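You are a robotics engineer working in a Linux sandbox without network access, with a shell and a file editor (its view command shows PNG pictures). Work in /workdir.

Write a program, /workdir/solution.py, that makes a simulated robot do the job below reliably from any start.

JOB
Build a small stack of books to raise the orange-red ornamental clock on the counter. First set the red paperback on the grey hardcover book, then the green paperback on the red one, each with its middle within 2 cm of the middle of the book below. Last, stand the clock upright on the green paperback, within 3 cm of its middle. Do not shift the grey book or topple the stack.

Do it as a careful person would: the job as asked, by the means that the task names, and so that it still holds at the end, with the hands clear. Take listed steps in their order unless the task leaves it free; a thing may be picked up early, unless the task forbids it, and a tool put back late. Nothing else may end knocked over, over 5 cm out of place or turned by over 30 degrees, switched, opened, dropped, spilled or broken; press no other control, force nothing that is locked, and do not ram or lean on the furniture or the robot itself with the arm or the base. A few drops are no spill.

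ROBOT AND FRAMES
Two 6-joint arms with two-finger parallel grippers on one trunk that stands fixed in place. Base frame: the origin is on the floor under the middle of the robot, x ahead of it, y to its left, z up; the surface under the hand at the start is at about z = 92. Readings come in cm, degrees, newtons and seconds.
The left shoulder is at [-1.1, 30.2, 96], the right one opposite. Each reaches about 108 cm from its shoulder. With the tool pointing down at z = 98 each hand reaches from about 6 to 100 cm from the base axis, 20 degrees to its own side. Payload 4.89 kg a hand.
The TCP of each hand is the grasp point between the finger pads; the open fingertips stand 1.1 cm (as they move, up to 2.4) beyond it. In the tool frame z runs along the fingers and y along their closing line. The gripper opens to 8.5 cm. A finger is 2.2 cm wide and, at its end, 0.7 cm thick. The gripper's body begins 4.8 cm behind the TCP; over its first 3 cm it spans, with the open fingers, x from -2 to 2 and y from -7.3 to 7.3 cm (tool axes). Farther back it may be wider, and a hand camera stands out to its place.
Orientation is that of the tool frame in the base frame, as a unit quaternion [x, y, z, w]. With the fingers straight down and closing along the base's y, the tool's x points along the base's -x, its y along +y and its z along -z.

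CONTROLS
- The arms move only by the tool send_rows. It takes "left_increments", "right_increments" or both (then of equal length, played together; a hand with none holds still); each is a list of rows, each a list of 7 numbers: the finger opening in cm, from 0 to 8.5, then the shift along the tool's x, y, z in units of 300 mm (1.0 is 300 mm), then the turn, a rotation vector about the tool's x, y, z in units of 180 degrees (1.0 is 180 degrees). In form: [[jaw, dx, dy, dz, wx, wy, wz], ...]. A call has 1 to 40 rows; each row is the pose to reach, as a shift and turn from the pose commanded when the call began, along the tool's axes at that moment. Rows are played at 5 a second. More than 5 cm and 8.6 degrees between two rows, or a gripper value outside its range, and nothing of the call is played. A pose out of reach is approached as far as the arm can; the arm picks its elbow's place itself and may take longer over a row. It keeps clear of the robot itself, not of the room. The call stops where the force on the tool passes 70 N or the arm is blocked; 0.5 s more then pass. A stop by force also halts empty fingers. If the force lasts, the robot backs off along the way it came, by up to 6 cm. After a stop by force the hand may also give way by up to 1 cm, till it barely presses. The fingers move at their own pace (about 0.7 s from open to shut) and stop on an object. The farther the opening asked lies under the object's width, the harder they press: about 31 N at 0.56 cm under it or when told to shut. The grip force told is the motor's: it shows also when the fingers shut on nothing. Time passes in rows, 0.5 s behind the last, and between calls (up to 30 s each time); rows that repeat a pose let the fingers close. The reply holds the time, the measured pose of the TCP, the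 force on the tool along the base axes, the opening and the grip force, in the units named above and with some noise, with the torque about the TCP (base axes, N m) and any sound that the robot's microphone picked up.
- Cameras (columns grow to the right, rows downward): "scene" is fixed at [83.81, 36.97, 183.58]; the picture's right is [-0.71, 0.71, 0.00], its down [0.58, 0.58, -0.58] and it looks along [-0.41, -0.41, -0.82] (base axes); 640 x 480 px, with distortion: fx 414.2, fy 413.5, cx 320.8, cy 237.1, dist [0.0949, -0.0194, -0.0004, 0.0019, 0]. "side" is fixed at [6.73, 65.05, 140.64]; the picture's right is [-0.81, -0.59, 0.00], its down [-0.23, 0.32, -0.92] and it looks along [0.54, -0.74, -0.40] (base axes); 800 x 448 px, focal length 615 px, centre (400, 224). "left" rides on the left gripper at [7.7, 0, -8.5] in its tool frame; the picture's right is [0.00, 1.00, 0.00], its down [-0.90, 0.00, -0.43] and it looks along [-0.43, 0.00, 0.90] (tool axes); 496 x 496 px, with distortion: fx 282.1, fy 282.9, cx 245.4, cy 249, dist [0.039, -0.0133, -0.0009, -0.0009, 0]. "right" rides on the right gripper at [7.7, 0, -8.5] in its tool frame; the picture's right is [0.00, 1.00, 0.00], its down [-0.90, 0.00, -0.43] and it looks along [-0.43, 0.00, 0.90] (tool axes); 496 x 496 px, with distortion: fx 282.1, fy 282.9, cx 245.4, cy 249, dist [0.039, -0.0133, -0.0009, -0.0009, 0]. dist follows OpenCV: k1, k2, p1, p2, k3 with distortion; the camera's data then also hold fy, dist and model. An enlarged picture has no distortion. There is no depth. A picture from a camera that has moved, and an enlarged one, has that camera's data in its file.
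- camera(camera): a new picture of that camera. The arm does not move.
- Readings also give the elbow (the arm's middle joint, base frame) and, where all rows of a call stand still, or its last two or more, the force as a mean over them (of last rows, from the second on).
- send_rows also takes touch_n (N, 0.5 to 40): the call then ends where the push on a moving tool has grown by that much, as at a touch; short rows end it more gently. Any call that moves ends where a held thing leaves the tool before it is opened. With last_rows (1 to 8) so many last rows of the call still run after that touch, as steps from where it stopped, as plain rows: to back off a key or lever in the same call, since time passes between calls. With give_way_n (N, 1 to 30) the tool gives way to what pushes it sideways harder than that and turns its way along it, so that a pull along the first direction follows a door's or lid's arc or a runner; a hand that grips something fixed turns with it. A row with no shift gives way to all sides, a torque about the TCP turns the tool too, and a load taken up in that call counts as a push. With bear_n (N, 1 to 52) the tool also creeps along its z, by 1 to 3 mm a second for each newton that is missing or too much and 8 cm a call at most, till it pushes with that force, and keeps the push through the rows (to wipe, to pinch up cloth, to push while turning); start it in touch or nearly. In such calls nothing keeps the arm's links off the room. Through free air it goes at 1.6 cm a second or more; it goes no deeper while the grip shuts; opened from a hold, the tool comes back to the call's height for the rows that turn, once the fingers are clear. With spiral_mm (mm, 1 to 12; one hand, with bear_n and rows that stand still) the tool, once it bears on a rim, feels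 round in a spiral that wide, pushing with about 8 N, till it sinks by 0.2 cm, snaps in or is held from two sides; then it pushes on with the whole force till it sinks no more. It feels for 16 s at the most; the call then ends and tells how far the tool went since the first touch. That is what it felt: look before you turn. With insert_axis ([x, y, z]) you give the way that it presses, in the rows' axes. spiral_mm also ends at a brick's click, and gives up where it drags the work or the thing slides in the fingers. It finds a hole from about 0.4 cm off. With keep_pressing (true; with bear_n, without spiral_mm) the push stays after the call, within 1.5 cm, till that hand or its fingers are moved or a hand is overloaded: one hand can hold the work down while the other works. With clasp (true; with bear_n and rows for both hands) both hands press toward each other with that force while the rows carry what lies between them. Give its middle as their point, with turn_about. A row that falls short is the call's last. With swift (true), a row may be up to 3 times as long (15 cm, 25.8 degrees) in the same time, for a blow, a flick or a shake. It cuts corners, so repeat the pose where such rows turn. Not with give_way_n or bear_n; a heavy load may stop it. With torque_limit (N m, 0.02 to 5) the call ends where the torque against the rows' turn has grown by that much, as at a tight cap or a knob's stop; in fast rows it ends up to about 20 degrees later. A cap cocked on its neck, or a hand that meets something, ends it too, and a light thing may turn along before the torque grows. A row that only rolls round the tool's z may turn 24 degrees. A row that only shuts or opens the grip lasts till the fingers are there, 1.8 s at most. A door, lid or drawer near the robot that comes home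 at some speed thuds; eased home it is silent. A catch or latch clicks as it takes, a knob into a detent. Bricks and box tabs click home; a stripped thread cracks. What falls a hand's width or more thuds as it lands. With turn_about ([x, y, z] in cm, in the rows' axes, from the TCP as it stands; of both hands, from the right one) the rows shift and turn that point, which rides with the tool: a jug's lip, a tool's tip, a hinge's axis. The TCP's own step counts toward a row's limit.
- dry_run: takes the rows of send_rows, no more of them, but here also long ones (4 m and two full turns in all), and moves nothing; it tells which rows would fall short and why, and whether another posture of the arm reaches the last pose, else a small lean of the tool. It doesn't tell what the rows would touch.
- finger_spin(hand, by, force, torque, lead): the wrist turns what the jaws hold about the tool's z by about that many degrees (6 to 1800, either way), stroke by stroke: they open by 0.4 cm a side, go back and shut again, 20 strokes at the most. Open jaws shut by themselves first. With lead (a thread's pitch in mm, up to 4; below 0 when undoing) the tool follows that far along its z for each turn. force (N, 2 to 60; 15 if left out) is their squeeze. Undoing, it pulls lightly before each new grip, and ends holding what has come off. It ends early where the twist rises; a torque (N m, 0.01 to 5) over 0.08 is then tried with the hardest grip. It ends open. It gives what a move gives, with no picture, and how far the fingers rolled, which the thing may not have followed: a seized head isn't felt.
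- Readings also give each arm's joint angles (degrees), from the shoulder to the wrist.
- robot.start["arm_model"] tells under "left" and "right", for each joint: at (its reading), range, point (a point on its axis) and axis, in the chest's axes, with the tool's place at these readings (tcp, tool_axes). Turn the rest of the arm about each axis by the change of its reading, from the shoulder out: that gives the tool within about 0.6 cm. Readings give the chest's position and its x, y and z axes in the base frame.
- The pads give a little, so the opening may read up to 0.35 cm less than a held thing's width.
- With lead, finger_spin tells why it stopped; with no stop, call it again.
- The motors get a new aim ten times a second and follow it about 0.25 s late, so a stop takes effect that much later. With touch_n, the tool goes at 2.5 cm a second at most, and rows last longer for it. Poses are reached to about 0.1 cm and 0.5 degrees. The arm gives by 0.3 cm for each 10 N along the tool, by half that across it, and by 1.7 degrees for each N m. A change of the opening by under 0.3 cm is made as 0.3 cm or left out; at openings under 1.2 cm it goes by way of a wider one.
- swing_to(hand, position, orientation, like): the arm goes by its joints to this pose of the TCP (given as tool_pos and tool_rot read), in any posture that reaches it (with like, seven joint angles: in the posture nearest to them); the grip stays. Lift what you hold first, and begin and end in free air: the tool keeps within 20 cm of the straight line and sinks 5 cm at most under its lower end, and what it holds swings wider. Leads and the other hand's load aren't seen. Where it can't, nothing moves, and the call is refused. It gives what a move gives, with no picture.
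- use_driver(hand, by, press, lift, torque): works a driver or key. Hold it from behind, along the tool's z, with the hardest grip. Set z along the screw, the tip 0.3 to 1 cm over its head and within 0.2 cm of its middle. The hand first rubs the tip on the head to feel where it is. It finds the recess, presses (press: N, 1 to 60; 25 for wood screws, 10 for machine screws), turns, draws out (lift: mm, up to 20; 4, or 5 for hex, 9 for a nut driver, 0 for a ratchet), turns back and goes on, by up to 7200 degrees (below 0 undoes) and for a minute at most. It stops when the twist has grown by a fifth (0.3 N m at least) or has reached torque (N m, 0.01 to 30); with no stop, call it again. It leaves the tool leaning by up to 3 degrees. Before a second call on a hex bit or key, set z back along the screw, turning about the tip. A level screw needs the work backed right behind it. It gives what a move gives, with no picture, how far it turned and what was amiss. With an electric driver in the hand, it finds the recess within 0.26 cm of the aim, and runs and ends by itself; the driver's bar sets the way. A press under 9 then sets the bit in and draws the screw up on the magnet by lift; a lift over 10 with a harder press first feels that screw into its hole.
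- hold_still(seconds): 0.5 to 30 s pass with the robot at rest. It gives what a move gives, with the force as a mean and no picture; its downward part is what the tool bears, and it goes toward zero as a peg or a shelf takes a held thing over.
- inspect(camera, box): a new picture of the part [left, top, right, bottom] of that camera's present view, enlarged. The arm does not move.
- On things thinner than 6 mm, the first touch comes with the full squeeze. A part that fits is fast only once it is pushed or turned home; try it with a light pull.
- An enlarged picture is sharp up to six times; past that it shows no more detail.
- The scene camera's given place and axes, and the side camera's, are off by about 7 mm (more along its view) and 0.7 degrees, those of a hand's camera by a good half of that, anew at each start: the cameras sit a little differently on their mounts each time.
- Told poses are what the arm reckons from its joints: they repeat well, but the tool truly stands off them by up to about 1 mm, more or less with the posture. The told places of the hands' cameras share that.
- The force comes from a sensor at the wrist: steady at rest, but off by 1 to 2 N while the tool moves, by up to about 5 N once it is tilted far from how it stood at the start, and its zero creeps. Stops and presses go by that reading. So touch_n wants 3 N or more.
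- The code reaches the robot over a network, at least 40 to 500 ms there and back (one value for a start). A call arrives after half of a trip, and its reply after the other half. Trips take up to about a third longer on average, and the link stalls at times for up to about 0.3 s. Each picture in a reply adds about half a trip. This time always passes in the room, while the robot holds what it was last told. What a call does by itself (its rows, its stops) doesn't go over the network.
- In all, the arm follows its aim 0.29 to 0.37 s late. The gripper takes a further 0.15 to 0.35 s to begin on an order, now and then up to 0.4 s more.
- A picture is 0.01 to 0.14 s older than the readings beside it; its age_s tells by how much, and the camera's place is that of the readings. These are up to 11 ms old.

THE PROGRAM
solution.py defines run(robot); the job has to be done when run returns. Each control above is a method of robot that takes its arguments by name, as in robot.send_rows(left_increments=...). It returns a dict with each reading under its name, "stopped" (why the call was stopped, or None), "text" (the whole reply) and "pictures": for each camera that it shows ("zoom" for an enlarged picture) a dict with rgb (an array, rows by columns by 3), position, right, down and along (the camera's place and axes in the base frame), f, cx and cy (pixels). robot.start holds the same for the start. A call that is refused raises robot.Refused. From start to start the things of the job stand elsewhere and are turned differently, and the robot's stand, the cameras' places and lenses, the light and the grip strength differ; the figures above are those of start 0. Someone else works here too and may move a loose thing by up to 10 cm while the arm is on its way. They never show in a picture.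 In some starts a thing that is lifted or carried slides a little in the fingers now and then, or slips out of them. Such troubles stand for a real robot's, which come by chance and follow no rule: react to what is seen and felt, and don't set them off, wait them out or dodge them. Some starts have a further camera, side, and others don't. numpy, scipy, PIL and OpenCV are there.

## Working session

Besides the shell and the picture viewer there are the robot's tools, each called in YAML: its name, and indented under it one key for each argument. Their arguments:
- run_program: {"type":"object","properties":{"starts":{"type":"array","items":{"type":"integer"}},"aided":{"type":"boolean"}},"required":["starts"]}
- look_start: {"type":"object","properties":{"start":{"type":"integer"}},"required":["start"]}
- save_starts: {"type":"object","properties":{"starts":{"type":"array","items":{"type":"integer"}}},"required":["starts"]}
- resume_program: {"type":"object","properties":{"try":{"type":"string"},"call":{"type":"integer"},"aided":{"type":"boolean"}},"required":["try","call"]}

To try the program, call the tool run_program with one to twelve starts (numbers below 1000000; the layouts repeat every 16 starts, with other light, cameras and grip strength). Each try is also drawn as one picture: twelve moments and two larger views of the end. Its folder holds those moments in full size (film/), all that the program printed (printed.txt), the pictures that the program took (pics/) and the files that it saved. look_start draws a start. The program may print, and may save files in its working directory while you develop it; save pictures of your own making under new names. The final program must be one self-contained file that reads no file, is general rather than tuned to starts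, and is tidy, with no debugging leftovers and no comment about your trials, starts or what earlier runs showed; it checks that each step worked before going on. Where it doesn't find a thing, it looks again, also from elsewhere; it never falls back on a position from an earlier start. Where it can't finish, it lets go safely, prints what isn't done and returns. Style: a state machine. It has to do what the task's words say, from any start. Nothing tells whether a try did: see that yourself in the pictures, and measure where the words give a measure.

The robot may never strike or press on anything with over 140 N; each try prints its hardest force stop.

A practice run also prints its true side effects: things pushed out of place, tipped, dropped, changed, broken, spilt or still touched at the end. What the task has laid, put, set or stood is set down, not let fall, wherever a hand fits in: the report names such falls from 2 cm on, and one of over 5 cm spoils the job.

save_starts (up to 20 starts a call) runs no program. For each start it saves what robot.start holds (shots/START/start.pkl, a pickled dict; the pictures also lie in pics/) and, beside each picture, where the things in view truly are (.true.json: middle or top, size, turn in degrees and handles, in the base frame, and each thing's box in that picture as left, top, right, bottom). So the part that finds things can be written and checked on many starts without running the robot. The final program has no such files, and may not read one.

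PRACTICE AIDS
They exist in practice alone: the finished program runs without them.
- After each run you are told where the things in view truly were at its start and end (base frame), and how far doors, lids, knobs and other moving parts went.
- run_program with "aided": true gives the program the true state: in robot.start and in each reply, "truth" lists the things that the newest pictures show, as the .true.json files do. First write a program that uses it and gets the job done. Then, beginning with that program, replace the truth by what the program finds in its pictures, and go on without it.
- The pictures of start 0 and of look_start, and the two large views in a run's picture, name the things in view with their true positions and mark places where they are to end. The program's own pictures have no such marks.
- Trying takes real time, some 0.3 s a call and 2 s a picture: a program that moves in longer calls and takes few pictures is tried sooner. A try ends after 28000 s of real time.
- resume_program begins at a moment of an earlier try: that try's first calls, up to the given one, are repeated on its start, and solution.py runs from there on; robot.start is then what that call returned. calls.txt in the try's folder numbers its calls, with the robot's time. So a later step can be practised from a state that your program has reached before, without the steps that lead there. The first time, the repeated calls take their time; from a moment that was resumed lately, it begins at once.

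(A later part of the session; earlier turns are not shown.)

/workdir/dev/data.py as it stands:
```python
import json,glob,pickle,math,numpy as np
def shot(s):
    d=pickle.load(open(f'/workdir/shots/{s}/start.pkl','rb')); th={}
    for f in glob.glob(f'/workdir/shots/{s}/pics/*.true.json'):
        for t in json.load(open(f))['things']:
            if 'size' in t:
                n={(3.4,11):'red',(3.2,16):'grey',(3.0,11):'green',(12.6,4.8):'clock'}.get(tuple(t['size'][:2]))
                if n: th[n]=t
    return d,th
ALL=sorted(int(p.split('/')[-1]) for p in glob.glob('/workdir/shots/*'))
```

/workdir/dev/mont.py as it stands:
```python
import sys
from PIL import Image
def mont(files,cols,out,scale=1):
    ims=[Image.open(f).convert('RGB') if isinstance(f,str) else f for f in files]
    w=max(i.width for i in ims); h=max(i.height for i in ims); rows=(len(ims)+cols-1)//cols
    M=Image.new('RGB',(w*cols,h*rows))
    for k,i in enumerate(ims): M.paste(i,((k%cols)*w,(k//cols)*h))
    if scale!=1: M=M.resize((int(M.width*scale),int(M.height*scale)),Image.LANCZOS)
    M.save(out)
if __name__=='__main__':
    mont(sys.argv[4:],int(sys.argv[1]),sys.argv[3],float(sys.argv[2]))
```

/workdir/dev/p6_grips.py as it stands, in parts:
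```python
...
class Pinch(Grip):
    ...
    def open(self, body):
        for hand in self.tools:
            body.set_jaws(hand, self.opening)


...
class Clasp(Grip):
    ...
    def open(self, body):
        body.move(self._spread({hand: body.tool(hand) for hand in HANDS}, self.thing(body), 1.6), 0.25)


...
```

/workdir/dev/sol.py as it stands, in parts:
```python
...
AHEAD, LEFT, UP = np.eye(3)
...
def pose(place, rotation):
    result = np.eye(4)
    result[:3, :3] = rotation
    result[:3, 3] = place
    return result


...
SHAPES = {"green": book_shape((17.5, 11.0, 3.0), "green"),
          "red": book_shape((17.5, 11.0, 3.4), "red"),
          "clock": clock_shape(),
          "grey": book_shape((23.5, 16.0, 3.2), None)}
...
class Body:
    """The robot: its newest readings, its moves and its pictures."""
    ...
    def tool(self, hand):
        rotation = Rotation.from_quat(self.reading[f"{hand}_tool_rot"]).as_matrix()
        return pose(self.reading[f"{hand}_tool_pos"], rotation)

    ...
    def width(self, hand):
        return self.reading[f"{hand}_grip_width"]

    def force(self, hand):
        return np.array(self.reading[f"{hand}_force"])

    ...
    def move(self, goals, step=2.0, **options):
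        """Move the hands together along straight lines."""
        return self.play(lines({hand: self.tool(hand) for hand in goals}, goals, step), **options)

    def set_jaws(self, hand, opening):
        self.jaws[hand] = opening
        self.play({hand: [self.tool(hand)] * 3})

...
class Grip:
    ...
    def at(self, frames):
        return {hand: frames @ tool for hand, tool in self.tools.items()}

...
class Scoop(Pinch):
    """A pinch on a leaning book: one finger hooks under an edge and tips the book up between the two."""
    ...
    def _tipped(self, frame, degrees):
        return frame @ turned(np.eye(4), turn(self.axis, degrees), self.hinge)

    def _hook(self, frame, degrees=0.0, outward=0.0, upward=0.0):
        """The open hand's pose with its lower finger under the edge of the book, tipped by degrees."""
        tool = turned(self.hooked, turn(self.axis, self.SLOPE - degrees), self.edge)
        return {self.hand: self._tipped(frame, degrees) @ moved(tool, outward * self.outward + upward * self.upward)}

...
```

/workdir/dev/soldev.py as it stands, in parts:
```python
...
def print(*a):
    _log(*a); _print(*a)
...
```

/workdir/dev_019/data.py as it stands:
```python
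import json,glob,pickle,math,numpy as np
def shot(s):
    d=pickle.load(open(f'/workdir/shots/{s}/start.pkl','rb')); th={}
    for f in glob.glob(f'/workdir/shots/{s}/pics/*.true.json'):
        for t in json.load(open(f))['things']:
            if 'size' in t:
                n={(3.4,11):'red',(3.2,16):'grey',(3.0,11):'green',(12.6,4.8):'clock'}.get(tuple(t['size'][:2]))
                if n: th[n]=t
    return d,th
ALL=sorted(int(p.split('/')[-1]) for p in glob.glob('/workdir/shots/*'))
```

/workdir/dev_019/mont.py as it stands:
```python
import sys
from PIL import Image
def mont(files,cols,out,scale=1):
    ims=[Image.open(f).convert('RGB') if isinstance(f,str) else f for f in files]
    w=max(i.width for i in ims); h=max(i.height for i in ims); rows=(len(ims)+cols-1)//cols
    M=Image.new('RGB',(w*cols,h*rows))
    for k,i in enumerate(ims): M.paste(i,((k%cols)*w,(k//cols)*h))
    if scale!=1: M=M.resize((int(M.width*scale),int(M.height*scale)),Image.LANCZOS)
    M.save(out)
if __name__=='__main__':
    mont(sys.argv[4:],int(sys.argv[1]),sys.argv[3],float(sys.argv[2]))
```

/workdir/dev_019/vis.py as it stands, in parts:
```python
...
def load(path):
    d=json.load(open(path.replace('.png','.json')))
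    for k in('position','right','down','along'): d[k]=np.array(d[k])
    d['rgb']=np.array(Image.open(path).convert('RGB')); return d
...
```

```bash
cd /workdir/dev; cat p3_vision.py; ls /workdir/runs | tail -8; cat /workdir/runs/022_start6/calls.txt | head -50
```

```text
# -------------------------------------------------------------------------------------- shapes

class Shape:
    """A slab: x runs along its height, y along its width and z through its thickness."""

    def __init__(self, size, tint, faces, spacing, tiers=None):
        """tiers: height and width of the boxes on its foot that enclose it, if not just one."""
        self.half = np.array(size) / 2
        self.boxes = [np.array([height, width, size[2]]) / 2 for height, width in tiers or [size[:2]]]
        self.tint = tint
        self.faces = [np.array(corners, float) for corners, _ in faces]
        self.tinted = np.array([tinted for _, tinted in faces])
        spans = np.array([np.cross(f, np.roll(f, -1, 0)).sum(0) / 2 for f in self.faces])
        self.areas, self.normals = np.linalg.norm(spans, axis=1), unit(spans)
        self.middles = np.array([f.mean(0) for f in self.faces])
        self.vertices = np.concatenate(self.faces)
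        self.ends = np.cumsum([0] + [len(f) for f in self.faces])
        self.corners = self.half * np.array(list(itertools.product((-1, 1), repeat=3)))
        lattice = np.array(list(itertools.product(*(np.linspace(-1, 1, 2 + int(h / 1.3)) for h in self.half))))
        self.shell = self.half * lattice[np.abs(lattice).max(1) == 1]
        points, runs, owners = [], [], []
        for index, face in enumerate(self.faces):
            for a, b in zip(face, np.roll(face, -1, 0)):
                count = max(1, round(np.linalg.norm(b - a) / spacing))
                points += [a + (b - a) * (i + 0.5) / count for i in range(count)]
                runs += [(b - a) / count] * count
                owners += [index] * count
        self.points, self.runs, self.owners = np.array(points), np.array(runs), np.array(owners)
        self.on_face = self.points + 0.6 * unit(np.cross(self.normals[owners], self.runs))
        self.on_next_face = self.points - 0.6 * self.normals[owners]

    def distance(self, frame, points):
        """Signed distance of points from the shape."""
        return np.min([box_distance(moved(frame, (box[0] - self.half[0]) * frame[:3, 0]), box, points)
                       for box in self.boxes], 0)

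    def bottom(self, frame):
        return to_base(frame, self.corners)[:, 2].min()

    def top(self, frame):
        return to_base(frame, self.corners)[:, 2].max()


def prism(outline, back, front):
    """Front, back and side faces over a counter-clockwise outline."""
    sides = [[(*a, back), (*b, back), (*b, front), (*a, front)]
             for a, b in zip(outline, outline[1:] + outline[:1])]
    return [[(*p, front) for p in outline], [(*p, back) for p in outline[::-1]]] + sides


def book_shape(size, tint):
    """The covers, the spine (at -y) and the tail (at -x) carry the tint, the other edges do not."""
    x, y, z = np.array(size) / 2
    faces = prism([(-x, -y), (x, -y), (x, y), (-x, y)], -z, z)
    return Shape(size, tint, [(f, bool(tint) and i not in (3, 4)) for i, f in enumerate(faces)], 1.8 if tint else 2.6)


def clock_shape():
    """The scalloped case with its white dial, which faces +z."""
    side = [(17.3, 1.3), (17.0, 2.4), (15.5, 3.5), (14.6, 4.7), (13.1, 5.0), (12.0, 5.8), (10.9, 5.4),
            (9.8, 5.8), (8.5, 5.0), (7.1, 4.8), (6.4, 3.8), (4.7, 3.9), (4.0, 6.0), (1.8, 5.4),
            (0.0, 6.0), (0.0, 3.2), (0.8, 1.9)]
    outline = [(18.2, 0.0)] + side + [(height, -width) for height, width in side[::-1]]
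    faces = prism([(height - 9.3, width) for height, width in outline], -2.0, 1.9)
    dial = [(1.65 + 3.6 * cos(a), 3.6 * sin(a), 2.2) for a in range(0, 360, 20)]
    return Shape((18.6, 12.6, 4.8), "orange", [(f, True) for f in faces] + [(dial, False)], 2.2,
                 [(12.8, 12.6), (15.2, 10.0), (17.0, 7.0), (18.6, 3.6)])


SHAPES = {"green": book_shape((17.5, 11.0, 3.0), "green"),
          "red": book_shape((17.5, 11.0, 3.4), "red"),
          "clock": clock_shape(),
          "grey": book_shape((23.5, 16.0, 3.2), None)}


# -------------------------------------------------------------------------------------- seeing

class View:
    """One picture with its camera, its colour maps and the robot's body as it stood."""

    def __init__(self, picture, on_hand, balls):
        self.place = np.array(picture["position"], float)
        self.axes = np.column_stack([picture["right"], picture["down"], picture["along"]])
        self.focal = np.array([picture["f"], picture.get("fy", picture["f"])], float)
        self.centre = np.array([picture["cx"], picture["cy"]], float)
        self.dist = np.array(picture.get("dist", np.zeros(5)), float)
        self.error = (0.35, 0.006) if on_hand else (0.8, 0.014)
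        centres, radii = balls
        outside = np.linalg.norm(centres - self.place, axis=1) > radii + 0.3
        self.balls, self.radii = centres[outside] - self.place, radii[outside]
        rgb = cv2.GaussianBlur(np.asarray(picture["rgb"], np.float32)[..., :3], (0, 0), 0.8)
        self.size = np.array(rgb.shape[1::-1])
        log = np.log(rgb + 8)
        cast = (log - log[..., 1:2])[::4, ::4]
        neutral = (np.abs(cast).max(-1) < 0.2) & (rgb[::4, ::4, 1] > 70)
        if neutral.any():
            log -= np.median(cast[neutral], 0)
        red, green, blue = cv2.split(log)
        self.tones = cv2.merge([green, 1.5 * (red - green), 1.5 * (blue - green)])
        warmth = red - np.maximum(green, blue) - 0.1
        self.tints = {"orange": np.clip(warmth / 0.45, 0, 1),
                      "red": np.clip((warmth - 1.5 * np.maximum(green - blue - 0.2, 0)) / 0.45, 0, 1),
                      "green": np.clip((np.minimum(green - red, 2 * (green - blue)) - 0.08) / 0.3, 0, 1)}
        chroma = np.abs(np.exp(red) - np.exp(green)) + 1
        share = 1.1 * chroma / cv2.dilate(chroma, np.ones((7, 7)))
        self.tints = {name: np.minimum(tint, share) for name, tint in self.tints.items()}

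    def project(self, points):
        local = (points - self.place) @ self.axes
        flat = np.clip(local[..., :2] / np.maximum(local[..., 2:], 0.1), -1.6, 1.6)
        x, y = flat[..., 0], flat[..., 1]
        k1, k2, p1, p2, k3 = self.dist
        r = x * x + y * y
        scale = 1 + r * (k1 + r * (k2 + r * k3))
        bent = np.stack([x * scale + 2 * p1 * x * y + p2 * (r + 2 * x * x),
                         y * scale + p1 * (r + 2 * y * y) + 2 * p2 * x * y], -1)
        return bent * self.focal + self.centre

    def ray(self, pixel):
        matrix = np.array([[self.focal[0], 0, self.centre[0]], [0, self.focal[1], self.centre[1]], [0, 0, 1]])
        x, y = cv2.undistortPoints(np.array([[pixel]], float), matrix, self.dist)[0, 0]
        return unit(self.axes @ [x, y, 1])

    def scale(self, point):
        """Pixels to the cm at a point."""
        return self.focal[0] / max((point - self.place) @ self.axes[:, 2], 5.0)

    def doubt(self, point):
        """How far, in cm at a point, the camera's mounting may put it off."""
        return math.hypot(self.error[0], self.error[1] * np.linalg.norm(point - self.place))

    def sees(self, points, others):
        """Which points are in the picture and hidden neither by the robot nor by the other things."""
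        pixels = self.project(points)
        rays = points - self.place
        seen = np.all((pixels > 3) & (pixels < self.size - 4), -1) & (rays @ self.axes[:, 2] > 2)
        length = np.linalg.norm(rays, axis=1, keepdims=True)
        along = (rays / length) @ self.balls.T
        miss = np.sum(self.balls ** 2, 1) - along ** 2
        seen &= ~np.any((along > 0) & (along < length + 0.5) & (miss < (self.radii + 0.35) ** 2), 1)
        return seen & ~self.hidden(points, others, 0.8)

    def hidden(self, points, others, depth):
        """Which points lie at least depth behind the surface of one of the other things."""
        rays, result = points - self.place, np.zeros(len(points), bool)
        for name, frame in others.items():
            origin, local = to_frame(frame, self.place), rays @ frame[:3, :3] + 1e-9
            a, b = (-SHAPES[name].half - origin) / local, (SHAPES[name].half - origin) / local
            enter, leave = np.minimum(a, b).max(1), np.maximum(a, b).min(1)
            result |= (enter < leave) & (enter > 0) & (enter < 1 - depth / np.linalg.norm(rays, axis=1))
        return result


def sample(image, pixels):
    flat = pixels.reshape(len(pixels), -1, 2).astype(np.float32)
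    values = cv2.remap(image, flat[..., 0], flat[..., 1], cv2.INTER_LINEAR, borderMode=cv2.BORDER_REPLICATE)
    return values.reshape(pixels.shape[:-1] + image.shape[2:])


def outline(shape, frame, view, others):
    """Where a view should show edges of a shape.

    Gives their points, pixels, runs and normals in the picture, and whether each is a border
    of the tint; the normal then points out of the tinted area.
    """
    eye = to_frame(frame, view.place)
    facing = np.sum(shape.normals * (eye - shape.middles), 1) > 0
    vertices = view.project(to_base(frame, shape.vertices))
    origin = np.maximum(vertices.min(0), 0) - 5
    extent = np.minimum(vertices.max(0), view.size) + 5 - origin
    if extent.min() < 12:
        return None
    labels = np.zeros((2 * extent[::-1]).astype(int), np.uint8)
    drawn = np.round(32 * (vertices - origin)).astype(np.int32)
    for i in np.flatnonzero(facing):
        cv2.fillPoly(labels, [drawn[shape.ends[i]:shape.ends[i + 1]]], 1 if shape.tinted[i] else int(i) + 2, shift=4)
    chosen = facing[shape.owners]
    points = to_base(frame, shape.points[chosen])
    pixels = view.project(points)
    runs = view.project(points + shape.runs[chosen] @ frame[:3, :3].T / 2) - pixels
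    normals = unit(runs[:, ::-1] * [1, -1])
    sides = []
    for step in (-1.5, 1.5):
        cell = np.clip(np.round(2 * (pixels + step * normals - origin)).astype(int), 0,
                       np.array(labels.shape[::-1]) - 1)
        sides.append(labels[cell[:, 1], cell[:, 0]])
    border = (sides[0] == 1) != (sides[1] == 1)
    normals[sides[1] == 1] *= -1
    beside = to_base(frame, np.concatenate([shape.on_face[chosen], shape.on_next_face[chosen]]))
    face_hidden, next_hidden = np.split(view.hidden(beside, others, -0.05), 2)
    border &= shape.tinted[shape.owners[chosen]] | ~next_hidden
    keep = (sides[0] != sides[1]) & (np.linalg.norm(runs, axis=1) > 0.5) & view.sees(points, others) & ~face_hidden
    if keep.sum() < 4:
        return None
    return points[keep], pixels[keep], runs[keep], normals[keep], border[keep]


def edge_strength(shape, view, pixels, runs, normals, border, steps):
    """Strength, from 0 to 1, of the expected kind of edge at each step along the normals."""
    along = np.linspace(-0.8, 0.8, 5)[:, None] * runs[:, None, None]
    middle = pixels[:, None, None] + steps[:, None, None] * normals[:, None, None] + along
    across = max(1.0, steps[1] - steps[0]) * normals[:, None, None]
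    change = sample(view.tones, middle + across) - sample(view.tones, middle - across)
    contrast = np.linalg.norm(change.mean(2), axis=-1)
    strength = contrast / (contrast + 0.06)
    if shape.tint:
        tint = view.tints[shape.tint]
        fall = (sample(tint, middle - across) - sample(tint, middle + across)).mean(2)
        strength = np.where(border[:, None], np.maximum(fall, 0) / (np.abs(fall) + 0.25), strength)
    return strength


def find_edges(shape, view, edges, shift, reach):
    """Offset in pixels and strength of the best edge within reach pixels of each expected one."""
    _, pixels, runs, normals, border = edges
    steps = np.linspace(-reach, reach, 2 * min(math.ceil(reach), 14) + 1)
    strength = edge_strength(shape, view, pixels + shift, runs, normals, border, steps)
    inner = strength[:, 1:-1]
    peaks = inner * (inner >= strength[:, :-2]) * (inner >= strength[:, 2:])
    best = np.argmax(peaks * np.exp(-0.7 * (steps[1:-1] / reach) ** 2), 1)
    rows = np.arange(len(best))
    before, at, after = (strength[rows, best + i] for i in range(3))
    nudge = np.clip((after - before) / np.maximum(2 * (2 * at - before - after), 1e-6), -0.5, 0.5)
    return steps[best + 1] + nudge * (steps[1] - steps[0]), peaks[rows, best]


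class Fit:
    """A shape's pose fitted to the edges in some views, and how well it agrees with them."""

    RESTING = (50, 50, 1e-3, 1e-3, 1e-3, 200)
    FREE = (50, 50, 20, 40, 40, 200)
    HELD = (2, 2, 0.1, 1, 1, 15)
    LOOSE = (3, 3, 0.2, 8, 8, 20)

    def __init__(self, name, frame, views, others, reach=2.5, freedom=RESTING, joint=None):
        """freedom: how far, in cm and degrees, the pose may move along and about the axes of joint."""
        self.shape, self.frame, self.views, self.others = SHAPES[name], frame, views, others
        self.joint = pose(frame[:3, 3], np.eye(3)) if joint is None else joint
        self.spread = np.array(freedom, float) * np.repeat([1, math.pi / 180], 3)
        self.change, self.doubt = np.zeros(6 + 2 * len(views)), 10.0
        while reach > 0.5:
            self._improve(reach)
            reach *= 0.65
        self._improve(0.5)
        self._improve(0.4)
        self._judge()

    def _edges(self):
        for i, view in enumerate(self.views):
            edges = outline(self.shape, self.frame, view, self.others)
            if edges:
                yield slice(6 + 2 * i, 8 + 2 * i), view, view.scale(self.frame[:3, 3]), edges

    def _improve(self, reach):
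        """One robust least-squares step on the pose and on a small shift of each picture."""
        middle, basis = self.frame[:3, 3], self.joint[:3, :3]
        pivot = to_base(self.joint, self.change[:3])
        prior = np.concatenate([self.spread] + [[view.doubt(middle)] * 2 for view in self.views]) ** -2
        slopes, offsets, weights, widths = [], [], [], []
        for shift, view, scale, edges in self._edges():
            points, pixels, _, normals, border = edges
            span = max(3.0, scale * math.hypot(reach, view.doubt(middle) * min(reach, 2.0)))
            offset, strength = find_edges(self.shape, view, edges, scale * self.change[shift], span)
            push = np.stack([np.sum((view.project(points + 0.01 * a) - pixels) * normals, 1) * 100
                             for a in np.eye(3)], 1)
            slope = np.zeros((len(points), len(prior)))
            slope[:, :3] = push @ basis
            slope[:, 3:6] = np.cross(points - pivot, push) @ basis
            slope[:, shift] = scale * normals
            noise = math.hypot(1.0, 0.12 * scale)
            trust = np.where(border | (self.shape.tint is None), 1.0, 0.4 if reach < 1.2 else 0.05)
            slopes.append(slope)
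            offsets.append(offset)
            weights.append(trust * strength ** 2 / noise ** 2)
            widths.append(np.full(len(points), max(noise, 0.3 * span)))
        if not slopes:
            return
        slopes, offsets, weights, widths = map(np.concatenate, (slopes, offsets, weights, widths))
        weight = weights
        for _ in range(4):
            spread = np.linalg.inv(slopes.T @ (weight[:, None] * slopes) + np.diag(prior))
            step = spread @ (slopes.T @ (weight * offsets) - prior * self.change)
            weight = weights / (1 + ((offsets - slopes @ step) / widths) ** 2) ** 2
        self.change += step
        self.doubt = math.sqrt(spread[0, 0] + spread[1, 1])
        rotation = Rotation.from_rotvec(basis @ step[3:6]).as_matrix()
        self.frame = moved(turned(self.frame, rotation, pivot), basis @ step[:3])

    def _judge(self):
        """seen: the length of outline in view; quality and merit: how much of it the pictures bear out."""
        hits = self.seen = 0.0
        for shift, view, scale, edges in self._edges():
            _, pixels, runs, normals, border = edges
            slack = math.hypot(1.2, 0.15 * scale)
            offset, strength = find_edges(self.shape, view, edges, scale * self.change[shift], 3 * slack)
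            found = np.clip(strength / 0.45, 0, 1) * np.exp(-0.5 * (offset / slack) ** 4)
            if self.shape.tint:
                inside = pixels + scale * self.change[shift] - 2 * slack * normals
                found *= np.where(border, np.clip(2.5 * sample(view.tints[self.shape.tint], inside[:, None])[:, 0], 0, 1), 1)
            length = 2 * np.linalg.norm(runs, axis=1) / scale
            length *= np.where(border | (self.shape.tint is None), 1.0, 0.25)
            astray = np.linalg.norm(self.change[shift]) / view.doubt(self.frame[:3, 3])
            hits += found @ length / (1 + (astray / 4) ** 6)
            self.seen += length.sum()
        self.quality = hits / (self.seen + 4)
        self.merit = hits / (self.seen + 30)
        self.score = 2 * hits - self.seen
        self.doubt /= max(self.quality, 0.1) ** 2


def resting_poses(name):
    """The ways a thing can rest on a level top, at the origin."""
    ways = [axes(AHEAD, -LEFT)] + [turn(AHEAD, roll) for roll in (0, 90, 180, 270)]
    return [pose(UP * (np.abs(way[2]) @ SHAPES[name].half), way) for way in ways]


def blobs(view, tint):
    """Ray and solid angle of each patch of a tint, largest first."""
    mask = cv2.morphologyEx((view.tints[tint] > 0.7).astype(np.uint8), cv2.MORPH_OPEN, np.ones((3, 3)))
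    count, _, stats, middles = cv2.connectedComponentsWithStats(mask)
    order = sorted(range(1, count), key=lambda i: -stats[i, cv2.CC_STAT_AREA])[:6]
    return [(view.ray(middles[i]), stats[i, cv2.CC_STAT_AREA] / view.focal.prod()) for i in order]


def rough_match(shape, frame, view, others):
    """How well a shape covers a patch of its tint in one view, without fitting."""
    edges = outline(shape, frame, view, others)
    if not edges:
        return 0.0
    _, pixels, runs, normals, border = edges
    scale = view.scale(frame[:3, 3])
    probes = pixels[:, None] + scale * np.array([-1.2, -0.5, 0.7, 1.6])[:, None] * normals[:, None]
    length = border * 2 * np.linalg.norm(runs, axis=1) / scale
    return float(length @ (sample(view.tints[shape.tint], probes) @ [0.5, 0.5, -0.5, -0.5]) / (length.sum() + 10))


def tinted_guesses(name, views, others, floor, count=7):
    """The poses on a top at the height floor that best explain the patches of a thing's tint."""
    shape, guesses = SHAPES[name], []
    ways = [turned(way, turn(UP, yaw), way[:3, 3]) for way in resting_poses(name) for yaw in range(0, 360, 20)]
    for view in views:
        for ray, size in blobs(view, shape.tint):
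            distance = (floor + 5 - view.place[2]) / min(ray[2], -1e-3)
            spot = view.place + distance * ray
            if not (12 < size * distance ** 2 < 700 and 10 < spot[0] < 120 and abs(spot[1]) < 130):
                continue
            tried = []
            for way in ways:
                shown = shape.areas * shape.tinted * np.maximum(-(shape.normals @ way[:3, :3].T) @ ray, 0)
                if not 0.5 < shown.sum() / (size * distance ** 2) < 3:
                    continue
                middle = to_base(way, shown @ shape.middles / shown.sum()) + floor * UP
                frame = moved(way, floor * UP + view.place + ray * (middle[2] - view.place[2]) / ray[2] - middle)
                tried.append((rough_match(shape, frame, view, others), frame))
            tried.sort(key=lambda guess: -guess[0])
            guesses += [(match + np.mean([rough_match(shape, frame, v, others) for v in views]), frame)
                        for match, frame in tried[:8]]
    chosen = []
    for _, frame in sorted(guesses, key=lambda guess: -guess[0]):
        if all(d > 4 or a > 25 for d, a in (apart(frame, other) for other in chosen)):
            chosen.append(frame)
    return chosen[:count]


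def plain_guesses(name, views, others, floor, count=5):
    """The poses of a lying book whose top rectangle shows best in the pictures, seen from above."""
    half, cell = SHAPES[name].half, 0.5
    xs, ys = np.arange(5, 125, cell), np.arange(-80, 80, cell)
    grid = np.stack(np.broadcast_arrays(xs[:, None], ys, floor + 2 * half[2]), -1)
    layers = []
    for view in views:
        coarse = grid[::2, ::2]
        seen = view.sees(coarse.reshape(-1, 3), others).reshape(coarse.shape[:2])
        seen = cv2.erode(cv2.resize(seen.astype(np.float32), grid.shape[1::-1]), np.ones((5, 5)))
        top = cv2.GaussianBlur(sample(view.tones[..., 0].copy(), view.project(grid)), (0, 0), 0.7)
        layers.append((np.gradient(top), seen))
    cover = sum(seen for _, seen in layers)
    yaws, ridges = np.arange(0, 180, 5), []
    for yaw in yaws:
        kernel = np.zeros((11, 11), np.float32)
        for t in np.linspace(-5, 5, 21):
            kernel[round(5 + t * cos(yaw)), round(5 + t * sin(yaw))] += 1 / 21
        total = 0.1
        for (dx, dy), seen in layers:
            contrast = np.abs(cv2.filter2D((dy * cos(yaw) - dx * sin(yaw)).astype(np.float32), -1, kernel))
            total = total + seen * cv2.dilate(contrast / (contrast + 0.025), np.ones((3, 3)))
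        ridges.append(total / (cover + 0.5))
    pad, scores = 40, []

    def stripe(ridge, along, across, length, offset):
        cells = np.round((np.linspace(-1, 1, 9)[:, None] * length * along + offset * across) / cell).astype(int) + pad
        return np.mean([ridge[i:i + len(xs) - 2 * pad, j:j + len(ys) - 2 * pad] for i, j in cells], 0)

    for i, yaw in enumerate(yaws):
        u, v = np.array([cos(yaw), sin(yaw)]), np.array([-sin(yaw), cos(yaw)])
        sides = [stripe(ridge, a, b, length - 2, sign * offset) - stripe(ridge, a, b, length - 4, sign * (offset - 4))
                 for ridge, a, b, length, offset in ((ridges[i], u, v, half[0], half[1]),
                                                     (ridges[(i + 18) % 36], v, u, half[1], half[0]))
                 for sign in (-1, 1)]
        scores.append(np.mean(sides, 0) + 0.7 * np.min(sides, 0))
    scores, guesses = np.array(scores), []
    for _ in range(count):
        k, i, j = np.unravel_index(np.argmax(scores), scores.shape)
        guesses.append(pose([xs[i + pad], ys[j + pad], floor + half[2]], turn(UP, yaws[k])))
        scores[:, max(i - 3, 0):i + 4, max(j - 3, 0):j + 4] = -1
    return guesses
019_start20
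019_start23
019_start24
019_start25
019_start26
020_start6
021_start6
022_start6
1 11.9 s send_rows
2 12.1 s camera
3 12.4 s camera
4 12.7 s camera
5 13.0 s camera
6 19.6 s send_rows
7 19.8 s camera
8 20.1 s camera
9 20.4 s camera
10 20.7 s camera
11 33.6 s send_rows
12 38.8 s send_rows
13 39.0 s camera
14 39.3 s camera
15 39.6 s camera
16 39.9 s camera
17 44.4 s send_rows
18 52.7 s send_rows
19 55.4 s send_rows
20 58.3 s send_rows
21 60.6 s send_rows
22 62.9 s send_rows
23 66.0 s send_rows
24 68.1 s send_rows
25 74.4 s send_rows
26 76.9 s send_rows
27 79.2 s send_rows
28 81.5 s send_rows
29 81.6 s camera
30 82.0 s camera
31 82.3 s camera
32 82.7 s camera
33 93.5 s send_rows
34 93.7 s camera
35 94.0 s camera
36 94.3 s camera
37 94.7 s camera
38 102.9 s send_rows
39 103.1 s camera
40 103.4 s camera
41 103.8 s camera
42 104.1 s camera
43 111.2 s send_rows
44 111.5 s camera
45 111.8 s camera
46 112.1 s camera
47 112.4 s camera
48 121.3 s send_rows
49 125.2 s send_rows
50 125.4 s camera
```

```bash
cd /workdir/dev; ls ../runs/022_start6 ../runs/022_start6/pics | head -60; head -45 ../runs/022_start6/log.txt | cut -c1-260; cat t11.py | head -60
```

```text
../runs/022_start6:
calls.txt
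film
film.png
log.txt
pics
printed.txt
see0.pkl
see1.pkl
see10.pkl
see11.pkl
see12.pkl
see13.pkl
see14.pkl
see15.pkl
see16.pkl
see17.pkl
see18.pkl
see19.pkl
see2.pkl
see20.pkl
see21.pkl
see22.pkl
see23.pkl
see24.pkl
see25.pkl
see26.pkl
see27.pkl
see28.pkl
see29.pkl
see3.pkl
see30.pkl
see31.pkl
see32.pkl
see33.pkl
see34.pkl
see35.pkl
see36.pkl
see37.pkl
see38.pkl
see39.pkl
see4.pkl
see40.pkl
see41.pkl
see42.pkl
see43.pkl
see44.pkl
see45.pkl
see46.pkl
see47.pkl
see48.pkl
see49.pkl
see5.pkl
see6.pkl
see7.pkl
see8.pkl
see9.pkl
solution.py

../runs/022_start6/pics:
  see0 #0 6.6s green (58.2 17.8 93.5) s0 q0.86/182 d0.66 e(-0.5 -0.2 0.0) | red (62.4 -103.5 87.3) s19 q0.77/117 d3.56 e(0.2 0.8 0.9) | clock (73.5 -41.0 101.3) s0 q0.76/224 d1.09 e(-1.1 -0.2 0.0) | grey (48.2 -3.6 93.6) s0 q0.69/461 d0.83 e(-0.5 0.4 -0.0)
CHOOSE None
EXAMINE red
  #1 t11.9 rows 17 r[61.36, -95.02, 114.64] F[-0.4, 0.3, 0.0] w8.53  
LOOK red
  see1 #5 3.9s green (58.2 17.8 93.5) s0 q0.86/182 d0.66 e(-0.5 -0.2 0.0) | red (61.8 -103.8 86.7) s19 q0.87/199 d0.70 e(-0.4 0.5 0.3) | clock (73.5 -40.7 101.3) s0 q0.70/95 d1.93 e(-1.1 0.1 0.0) | grey (48.2 -3.6 93.6) s0 q0.61/362 d1.30 e(-0.5 0.4 -0.0)
CHOOSE red
EXAMINE red
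  #6 t19.6 rows 8 r[49.75, -104.33, 112.73] F[0.0, -1.1, -0.6] w8.53  
LOOK red
  see2 #10 4.8s green (58.2 17.8 93.5) s0 q0.85/182 d0.67 e(-0.5 -0.2 0.0) | red (61.8 -103.9 86.7) s19 q0.86/214 d0.73 e(-0.4 0.4 0.3) | clock (73.5 -40.5 101.3) s0 q0.74/136 d1.72 e(-1.1 0.3 0.0) | grey (48.2 -3.3 93.6) s0 q0.69/403 d0.98 e(-0.5 0.7 -0.0)
CHOOSE red
   plan 3.3s red grey Scoop ['right'] cost 79.3178765796529 (0, 1) [-0.62 -0.78 -0.  ]
APPROACH red
  #11 t33.6 rows 18 l[48.62, 18.63, 116.76] F[-0.8, -1.3, 0.8] w8.53  
  #12 t38.8 rows 17 r[65.1, -100.18, 110.69] F[-0.9, 0.1, 0.3] w8.53  
  see3 #16 3.2s green (58.2 17.7 93.5) s0 q0.91/159 d0.57 e(-0.5 -0.3 -0.0) | red (61.5 -104.0 86.5) s19 q0.90/273 d0.55 e(-0.7 0.3 0.1) | clock (73.5 -40.5 101.3) s0 q0.76/121 d2.11 e(-1.1 0.3 0.0) | grey (48.2 -4.5 93.6) s0 q0.82/334 d0.59 e(-0.5 -0.5 -0.0)
GRASP red
  #17 t44.4 rows 1 r[64.88, -100.34, 110.48] F[-0.9, 0.5, 0.6] w8.53  
  #18 t52.7 rows 37 r[64.54, -102.05, 92.55] F[-0.5, 0.9, 1.1] w8.53  
  #19 t55.4 rows 9 r[65.52, -102.91, 88.75] F[-0.9, 0.8, 0.8] w8.53  
  #20 t58.3 rows 13 r[65.91, -103.21, 87.34] F[0.2, -2.5, 2.0] w8.5 stopped in row 11 (right hand): the force on the tool changed by as much as was asked; the commanded pose now  
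  #21 t60.6 rows 7 r[64.79, -104.31, 87.61] F[-0.4, 0.8, 0.4] w8.53  
  #22 t62.9 rows 3 r[64.89, -104.14, 88.46] F[-1.6, 5.6, 13.5] w6.34  
  #23 t66.0 rows 8 r[66.07, -102.08, 88.75] F[-7.0, -4.2, 14.6] w6.12  
  #24 t68.1 rows 3 r[66.33, -101.86, 87.93] F[-0.5, -0.5, 2.7] w8.57  
  #25 t74.4 rows 27 r[62.96, -104.13, 92.44] F[-1.3, 2.5, 3.2] w8.57  
  #26 t76.9 rows 3 r[62.88, -104.18, 92.28] F[-0.9, 0.6, 0.6] w0.0  
GRASP: the grip missed the red paperback
RECOVER red
  #27 t79.2 rows 3 r[62.87, -104.19, 92.35] F[-0.8, 0.7, 2.2] w8.5  
  #28 t81.5 rows 7 r[63.54, -101.9, 98.9] F[-0.6, 0.5, 0.3] w8.5  
  see4 #32 2.9s green (58.2 17.7 93.5) s0 q0.91/159 d0.57 e(-0.5 -0.3 -0.0) | red (61.1 -103.7 86.4) s18 q0.90/273 d0.52 e(-0.5 -0.1 0.1) | clock (73.4 -40.4 101.3) s0 q0.76/135 d2.07 e(-1.2 0.4 0.0) | grey (48.2 -4.6 93.6) s0 q0.79/351 d0.64 e(-0.5 -0.6 -0.0)
WITHDRAW red
  #33 t93.5 rows 34 r[47.15, -24.44, 118.68] F[1.3, -1.0, -1.3] w8.5  
LOOK red
  see5 #37 2.3s green (58.2 17.8 93.5) s0 q0.90/216 d0.50 e(-0.5 -0.2 -0.0) | red (61.1 -103.7 86.4) s18 q0.87/202 d1.80 e(-0.5 -0.1 0.1) | clock (73.4 -40.4 101.3) s0 q0.78/168 d1.94 e(-1.2 0.4 0.0) | grey (48.3 -4.8 93.6) s0 q0.79/552 d0.47 e(-0.4 -0.8 -0.0)
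CHOOSE red
EXAMINE red
  #38 t102.9 rows 20 r[61.77, -94.54, 113.54] F[0.1, -0.1, -0.2] w8.5  
LOOK red
  see6 #42 4.3s green (58.2 17.7 93.5) s0 q0.92/159 d0.57 e(-0.5 -0.3 -0.0) | red (61.1 -103.5 86.4) s18 q0.90/284 d0.61 e(-0.5 0.1 0.1) | clock (73.4 -40.4 101.3) s0 q0.75/126 d2.19 e(-1.2 0.4 0.0) | grey (48.2 -4.9 93.6) s0 q0.75/400 d0.70 e(-0.5 -0.9 -0.0)
CHOOSE red
EXAMINE red
  #43 t111.2 rows 9 r[51.98, -103.07, 113.59] F[-0.1, -0.5, -0.4] w8.5  
import vis,numpy as np
from sol import *
from data import shot
P='/workdir/runs/021_start6/pics/'
A,B=vis.load(P+'004_right.png'),vis.load(P+'010_right.png')
def tri(*obs):
    M=np.zeros((3,3)); b=np.zeros(3)
    for d,uv in obs:
        v=vis.ray(d,uv); Q=np.eye(3)-np.outer(v,v); M+=Q; b+=Q@d['position']
    return np.linalg.solve(M,b).round(1)
if __name__=='__main__': print('top front',tri((A,(452,272)),(B,(416,175))),'low front',tri((A,(335,230)),(B,(308,200))),'tip',tri((A,(382,22)),(B,(304,13))),'button',tri((A,(376,208)),(B,(340,163))),'antenna',tri((A,(98,268)),(B,(176,243))))
def clutter(p):
    I=np.eye(3); box=lambda lo,hi:box_distance(pose((np.array(lo)+hi)/2,I),(np.array(hi)-lo)/2,p)
    n=unit([-13,0,8.5])
    return dict(tray=box([64.6,-99,70],[74.7,-78,84.5]),tester=np.maximum(box([74.7,-99,70],[88,-78,99.5]),(p-[74.7,0,86.5])@n),
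      arm=box([68.8,-81.8,70],[71,-78.6,97.5]),cradle=box([66,-115,70],[75,-105.4,86]),dock=box([74.7,-125,70],[88,-106,92]),bench=p[...,2]-82,
      radio=box([47.7,-105.5,70],[51.3,-99.4,102]),jug=np.maximum(np.hypot(p[...,0]-53.5,p[...,1]+119)-6,p[...,2]-96.5))
if __name__=='__main__':
  d,_=shot(6); arm=Arm('right',d); print(arm.upper,arm.fore,arm.wrist,arm.tool,arm.offset)
  F=pose([62.2,-104.3,86.4],turn(UP,142)@turn(LEFT,19)); half=SHAPES['red'].half; out=-LEFT
  for slope in (42,48,54):
   for lean in (10,0,-10,-20,-30):
    for flip in (1,-1):
      Scoop.SLOPE=slope; depth={42:1.8,48:1.1,54:0.4}[slope]
      tool=pose(out*(5.5-depth)+[-2.5,0,0],axes(turn(UP,-lean)@-out,flip*UP)); g=Scoop('right',tool,half,out,UP,UP,0)
      t=g.ready(F)['right']; q=arm.joints(t)
      if np.isnan(q).any(): print(slope,lean,flip,'unreachable'); continue
      c,r=arm.balls(q,8.5); D={k:(v-r) for k,v in clutter(c[0]).items()}
      print(slope,lean,flip,t[:3,2].round(2),'elbow %.0f yaw %.0f'%(q[0,2],q[0,4]),'low wrist %.0f'%(c[0,21:41,2]-r[21:41]).min(),*[f'{k} {v.min():.1f}#{v.argmin()}' for k,v in D.items() if v.min()<3])
```

```bash
cd /workdir/dev; ls ../runs/021_start6/pics | head -20; ls ../runs/022_start6/film; python3 mont.py 3 1.0 /tmp/m.png ../runs/021_start6/pics/004_right.png ../runs/021_start6/pics/010_right.png ../runs/021_start6/pics/016_right.png 2>&1; ls ../runs/022_start6/pics | wc -l
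```

```text
000_left.json
000_left.png
000_right.json
000_right.png
000_scene.json
000_scene.png
000_side.json
000_side.png
003_scene.json
003_scene.png
004_right.json
004_right.png
005_left.json
005_left.png
006_side.json
006_side.png
009_scene.json
009_scene.png
010_right.json
010_right.png
00_0s.png
01_44s.png
02_111s.png
03_181s.png
04_246s.png
05_319s.png
06_399s.png
07_438s.png
08_474s.png
09_514s.png
10_572s.png
11_595s.png
Traceback (most recent call last):
  File "/workdir/dev/mont.py", line 11, in <module>
    mont(sys.argv[4:],int(sys.argv[1]),sys.argv[3],float(sys.argv[2]))
    ~~~~^^^^^^^^^^^^^^^^^^^^^^^^^^^^^^^^^^^^^^^^^^^^^^^^^^^^^^^^^^^^^^
  File "/workdir/dev/mont.py", line 4, in mont
    ims=[Image.open(f).convert('RGB') if isinstance(f,str) else f for f in files]
         ~~~~~~~~~~^^^
FileNotFoundError: [Errno 2] No such file or directory: '../runs/021_start6/pics/016_right.png'
400
```

```bash
cd /workdir/dev; ls ../runs/021_start6/pics | grep png | head -30 | tr '\n' ' '; python3 mont.py 2 1.5 /tmp/m.png ../runs/021_start6/pics/004_right.png ../runs/021_start6/pics/010_right.png 2>&1
```

```text
000_left.png 000_right.png 000_scene.png 000_side.png 003_scene.png 004_right.png 005_left.png 006_side.png 009_scene.png 010_right.png 011_left.png 012_side.png 017_scene.png 018_right.png 019_left.png 020_side.png 028_scene.png 029_right.png 030_left.png 031_side.png 037_scene.png 038_right.png 039_left.png 040_side.png 043_scene.png 044_right.png 045_left.png 046_side.png 049_scene.png 050_right.png 
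```

View /tmp/m.png

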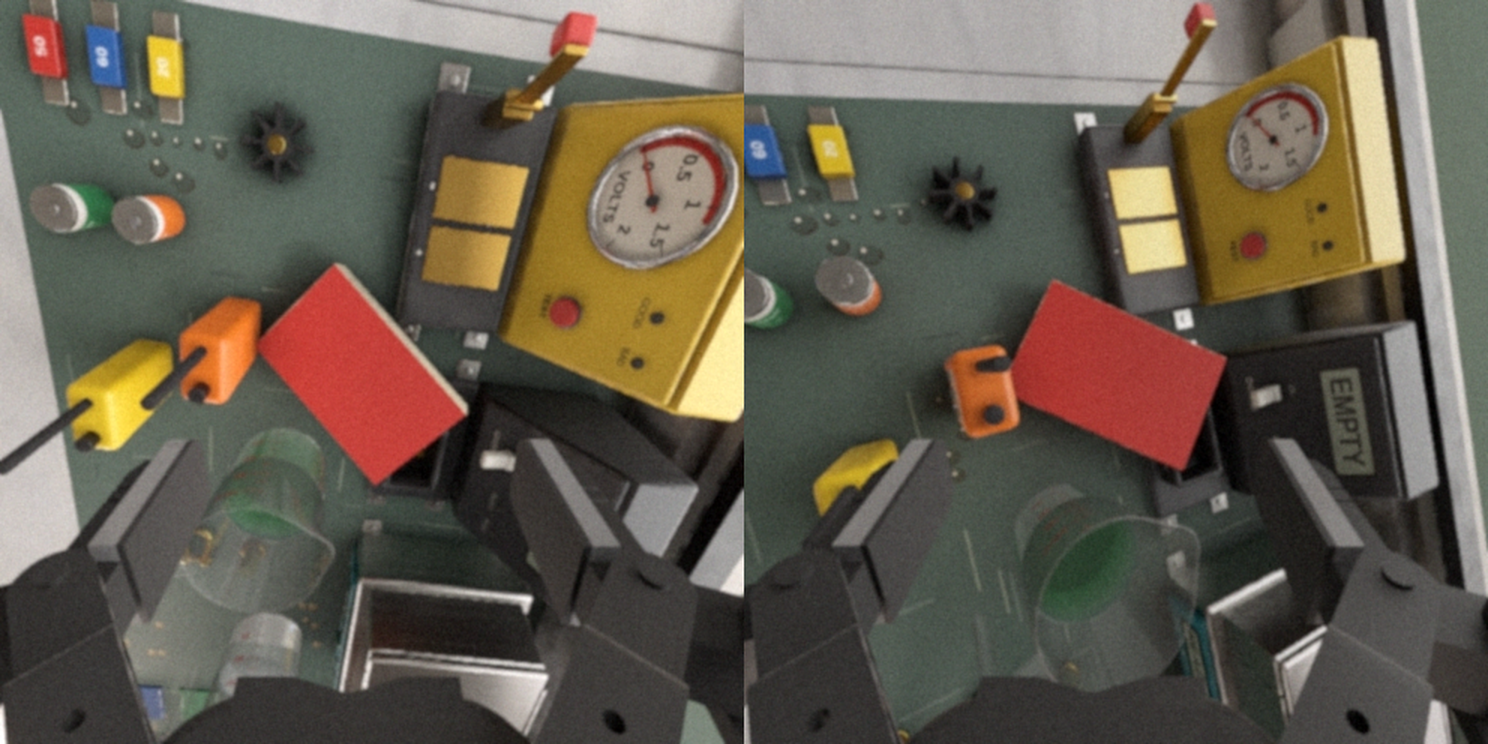

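```bash
cd /workdir/dev; cat > exp_head.py <<'EOF'

import pickle
def setup(robot, run='022_start6', k=4):
    d = pickle.load(open(f'/workdir/runs/{run}/see{k}.pkl','rb'))
    return d
def tell(body, tag, cams=('right',)):
    for c in cams:
        r = body.robot.camera(camera=c)
    t = [x for x in r.get('truth') or [] if tuple(x.get('size',[0,0])[:2])==(3.4,11)]
    print(tag, np.round(body.tool('right')[:3,3],1), 'F', body.force('right'), 'w', body.width('right'), t and {k:v for k,v in t[0].items() if k in ('centre','yaw','turn','tilt')})
EOF
python3 - <<'EOF'
import pickle,sys,numpy as np
sys.path.insert(0,'/workdir/dev')
np.set_printoptions(precision=3,suppress=True)
d=pickle.load(open('/workdir/runs/022_start6/see4.pkl','rb'))
print(d['grip'],d['frames']['red'],d['truth']['red'])
d=pickle.load(open('/workdir/runs/022_start6/see0.pkl','rb'));print(d['truth']['red'])
EOF
cat t10.py
```

```text
('Scoop', {'right': array([[ 1.   ,  0.007,  0.003, -2.967],
       [ 0.003, -0.002, -1.   ,  1.887],
       [-0.007,  1.   , -0.002,  0.   ],
       [ 0.   ,  0.   ,  0.   ,  1.   ]])}, array([0., 0., 1.])) [[  -0.742    0.62     0.253   61.528]
 [   0.587    0.784   -0.201 -104.003]
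 [  -0.323   -0.001   -0.946   86.523]
 [   0.       0.       0.       1.   ]] {'name': 'paperback', 'centre': [61.6, -103.6, 86.3], 'size': [3.4, 11.0, 17.5], 'yaw': 142.0, 'tilt': 107, 'foot_top_z': [82.0, 90.6]}
{'name': 'paperback', 'centre': [62.2, -104.3, 86.4], 'size': [3.4, 11.0, 17.5], 'yaw': 142.0, 'tilt': 109, 'foot_top_z': [82.0, 90.8]}
from mock import *
p0=Job._plan_placing
def p(s,grips):
    r=p0(s,grips)
    if isinstance(s.grip,Scoop):
        F=s.scene.frames['red']
        for c,g in grips[:6]+[(0,s.grip)]:
            t=g.ready(F)['right']; print('%.1f'%c,g.tools["right"][:3,3].round(1),g.lift.round(1),t[:3,3].round(1),'z',t[:3,2].round(2),'x',t[:3,0].round(2),s.body.arms['right'].joints(t).round(0))
        from t11 import clutter
        for st in s.grip.stations(F)+[s.grip._hook(F,0,1.7,-.3),s.grip._hook(F),s.grip._hook(s.grip._drawn(F),6),s.grip._hook(s.grip._drawn(F),20),s.grip._hook(s.grip._drawn(F),42),s.grip.at(s.grip._tipped(s.grip._drawn(F),54))]:
            a=s.body.arms["right"]; c,rr=a.balls(a.joints(st["right"]),8.5); print(st["right"][:3,3].round(1),*[f"{k} {(v-rr).min():.1f}#{(v-rr).argmin()}" for k,v in clutter(c[0]).items() if (v-rr).min()<3])
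    return r
Job._plan_placing=p
go(6)
```

```bash
cd /workdir/dev; cat > exp1.py <<'EOF'
def run(robot):
    body = Body(robot); half = SHAPES['red'].half
    g = Scoop('right', pose([-3,1.9,0], np.array([[1,0,0],[0,0,-1],[0,1,0.]])), half, LEFT, -UP, 18*UP, 0)
    F = body.tool('right') @ np.linalg.inv(g._hook(np.eye(4))['right'])
    print(F.round(2))
    tell(body,'hooked')
    for a in (6, 12, 20, 28, 36, 44):
        body.move(g._hook(F, a), 0.3); tell(body, a)
    body.move(g.at(g._tipped(F,54)),0.4); tell(body,'at')
    body.set_jaws('right',0); tell(body,'closed')
EOF
cat sol.py exp_head.py exp1.py > ../solution.py
```

```text
(no output)
```

resume_program:
  try: "022_start6"
  call: 21
  aided: true

```text
start 6: the program ran to its end; ended at 81 s after 17 calls; force stops 0; side effects: none; picture: runs/023_start6/film.png
truly, at the start (base frame, cm): paperback middle [62.2, -104.3, 86.4], turned 142.0 degrees; book middle [48.7, -4.0, 93.6], turned -180.0 degrees; paperback middle [58.7, 18.0, 93.5], turned 178.0 degrees; ceramic clock middle [74.6, -40.8, 101.3], turned -108.0 degrees
truly, at the end (base frame, cm): paperback middle [60.9, -105.5, 86.4], turned 138.0 degrees; book middle [48.7, -4.0, 93.6], turned -180.0 degrees; paperback middle [58.7, 18.0, 93.5], turned 178.0 degrees; ceramic clock middle [74.6, -40.8, 101.3], turned -108.0 degrees; orange handheld radio middle [49.0, -102.5, 92.0], turned -100.0 degrees; jug of green brass cleaning solution middle [53.5, -119.0, 89.2], turned -160.0 degrees; charging dock switch middle [75.7, -109.5, 90.2], turned to -25.0 degrees (shut -25.0, open 25.0); yellow handheld radio middle [41.1, -108.0, 92.0], turned -90.0 degrees; orange flashlight cell middle [43.0, -93.0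, 84.9], turned 0.0 degrees; rubber pump impeller middle [53.0, -86.0, 83.1], turned 0.0 degrees; green flashlight cell middle [37.0, -93.0, 84.9], turned 0.0 degrees; yellow fuse middle [44.0, -82.0, 82.5], turned 90.0 degrees; tarnished brass shackle middle [44.5, -131.9, 82.7], turned 88.0 degrees; blue fuse middle [39.5, -82.0, 82.5], turned 90.0 degrees; ultrasonic start button middle [64.0, -141.0, 86.8], slid to -0.0 (shut 0.0, open 0.3); ultrasonic cleaner lid middle [74.5, -139.0, 97.0], turned to -0.0 degrees (shut 0.0, open 100.0)
truly, parts that move: tester plus contact arm turns from 0 (shut) to 100 (open) degrees: 100 at the start, 100 to 100 on the way, 100 at the end; tester button slides from 0 (shut) to 3 (open) mm: -0 at the start, -0 to -0 on the way, -0 at the end; charging dock switch turns from -25 (shut) to 25 (open) degrees: -25 at the start, -25 to -25 on the way, -25 at the end; ultrasonic cleaner lid turns from 0 (shut) to 100 (open) degrees: -0 at the start, -0 to -0 on the way, -0 at the end; ultrasonic start button slides from 0 (shut) to 3 (open) mm: -0 at the start, -0 to -0 on the way, -0 at the end
[[  -0.74    0.62    0.25   61.6 ]
 [   0.59    0.78   -0.2  -103.96]
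 [  -0.32   -0.     -0.95   86.35]
 [   0.      0.      0.      1.  ]]
hooked [  64.8 -104.3   87.6] F [-0.4  0.8  0.4] w 8.53 {'centre': [62.2, -104.3, 86.4], 'yaw': 142.0, 'tilt': 109}
6 [  64.5 -104.1   88.7] F [ 0.   0.7 -1. ] w 8.53 {'centre': [61.8, -104.5, 86.7], 'yaw': 163.0, 'tilt': 107}
12 [  64.1 -104.    89.8] F [ 0.3  0.6 -0.8] w 8.53 {'centre': [61.5, -104.9, 87.0], 'yaw': -177.0, 'tilt': 105}
20 [  63.4 -104.1   91.2] F [-0.8  0.4  0.1] w 8.53 {'centre': [61.1, -105.4, 86.4], 'yaw': 138.0, 'tilt': 108}
28 [  62.8 -104.3   92.5] F [-0.5  0.5 -0.1] w 8.53 {'centre': [60.9, -105.5, 86.4], 'yaw': 138.0, 'tilt': 108}
36 [  61.9 -104.7   93.7] F [-0.7  0.6  0.1] w 8.53 {'centre': [60.9, -105.5, 86.4], 'yaw': 138.0, 'tilt': 108}
44 [  61.  -105.2   94.8] F [-0.5  0.3  0.6] w 8.53 {'centre': [60.9, -105.5, 86.4], 'yaw': 138.0, 'tilt': 108}
at [  61.  -106.6   92.3] F [-0.8  0.8  1.2] w 8.53 {'centre': [60.9, -105.5, 86.4], 'yaw': 138.0, 'tilt': 108}
closed [  61.  -106.6   92.3] F [-0.7  0.9  0.8] w 0.0 {'centre': [60.9, -105.5, 86.4], 'yaw': 138.0, 'tilt': 108}
```

```bash
cd /workdir/dev; ls ../runs/023_start6/pics | grep png | tr '\n' ' '; python3 mont.py 3 1.0 /tmp/m.png $(ls ../runs/023_start6/pics/*right.png | tail -9 | head -6)
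```

```text
030_right.png 033_right.png 035_right.png 037_right.png 040_right.png 042_right.png 044_right.png 047_right.png 049_right.png 
```

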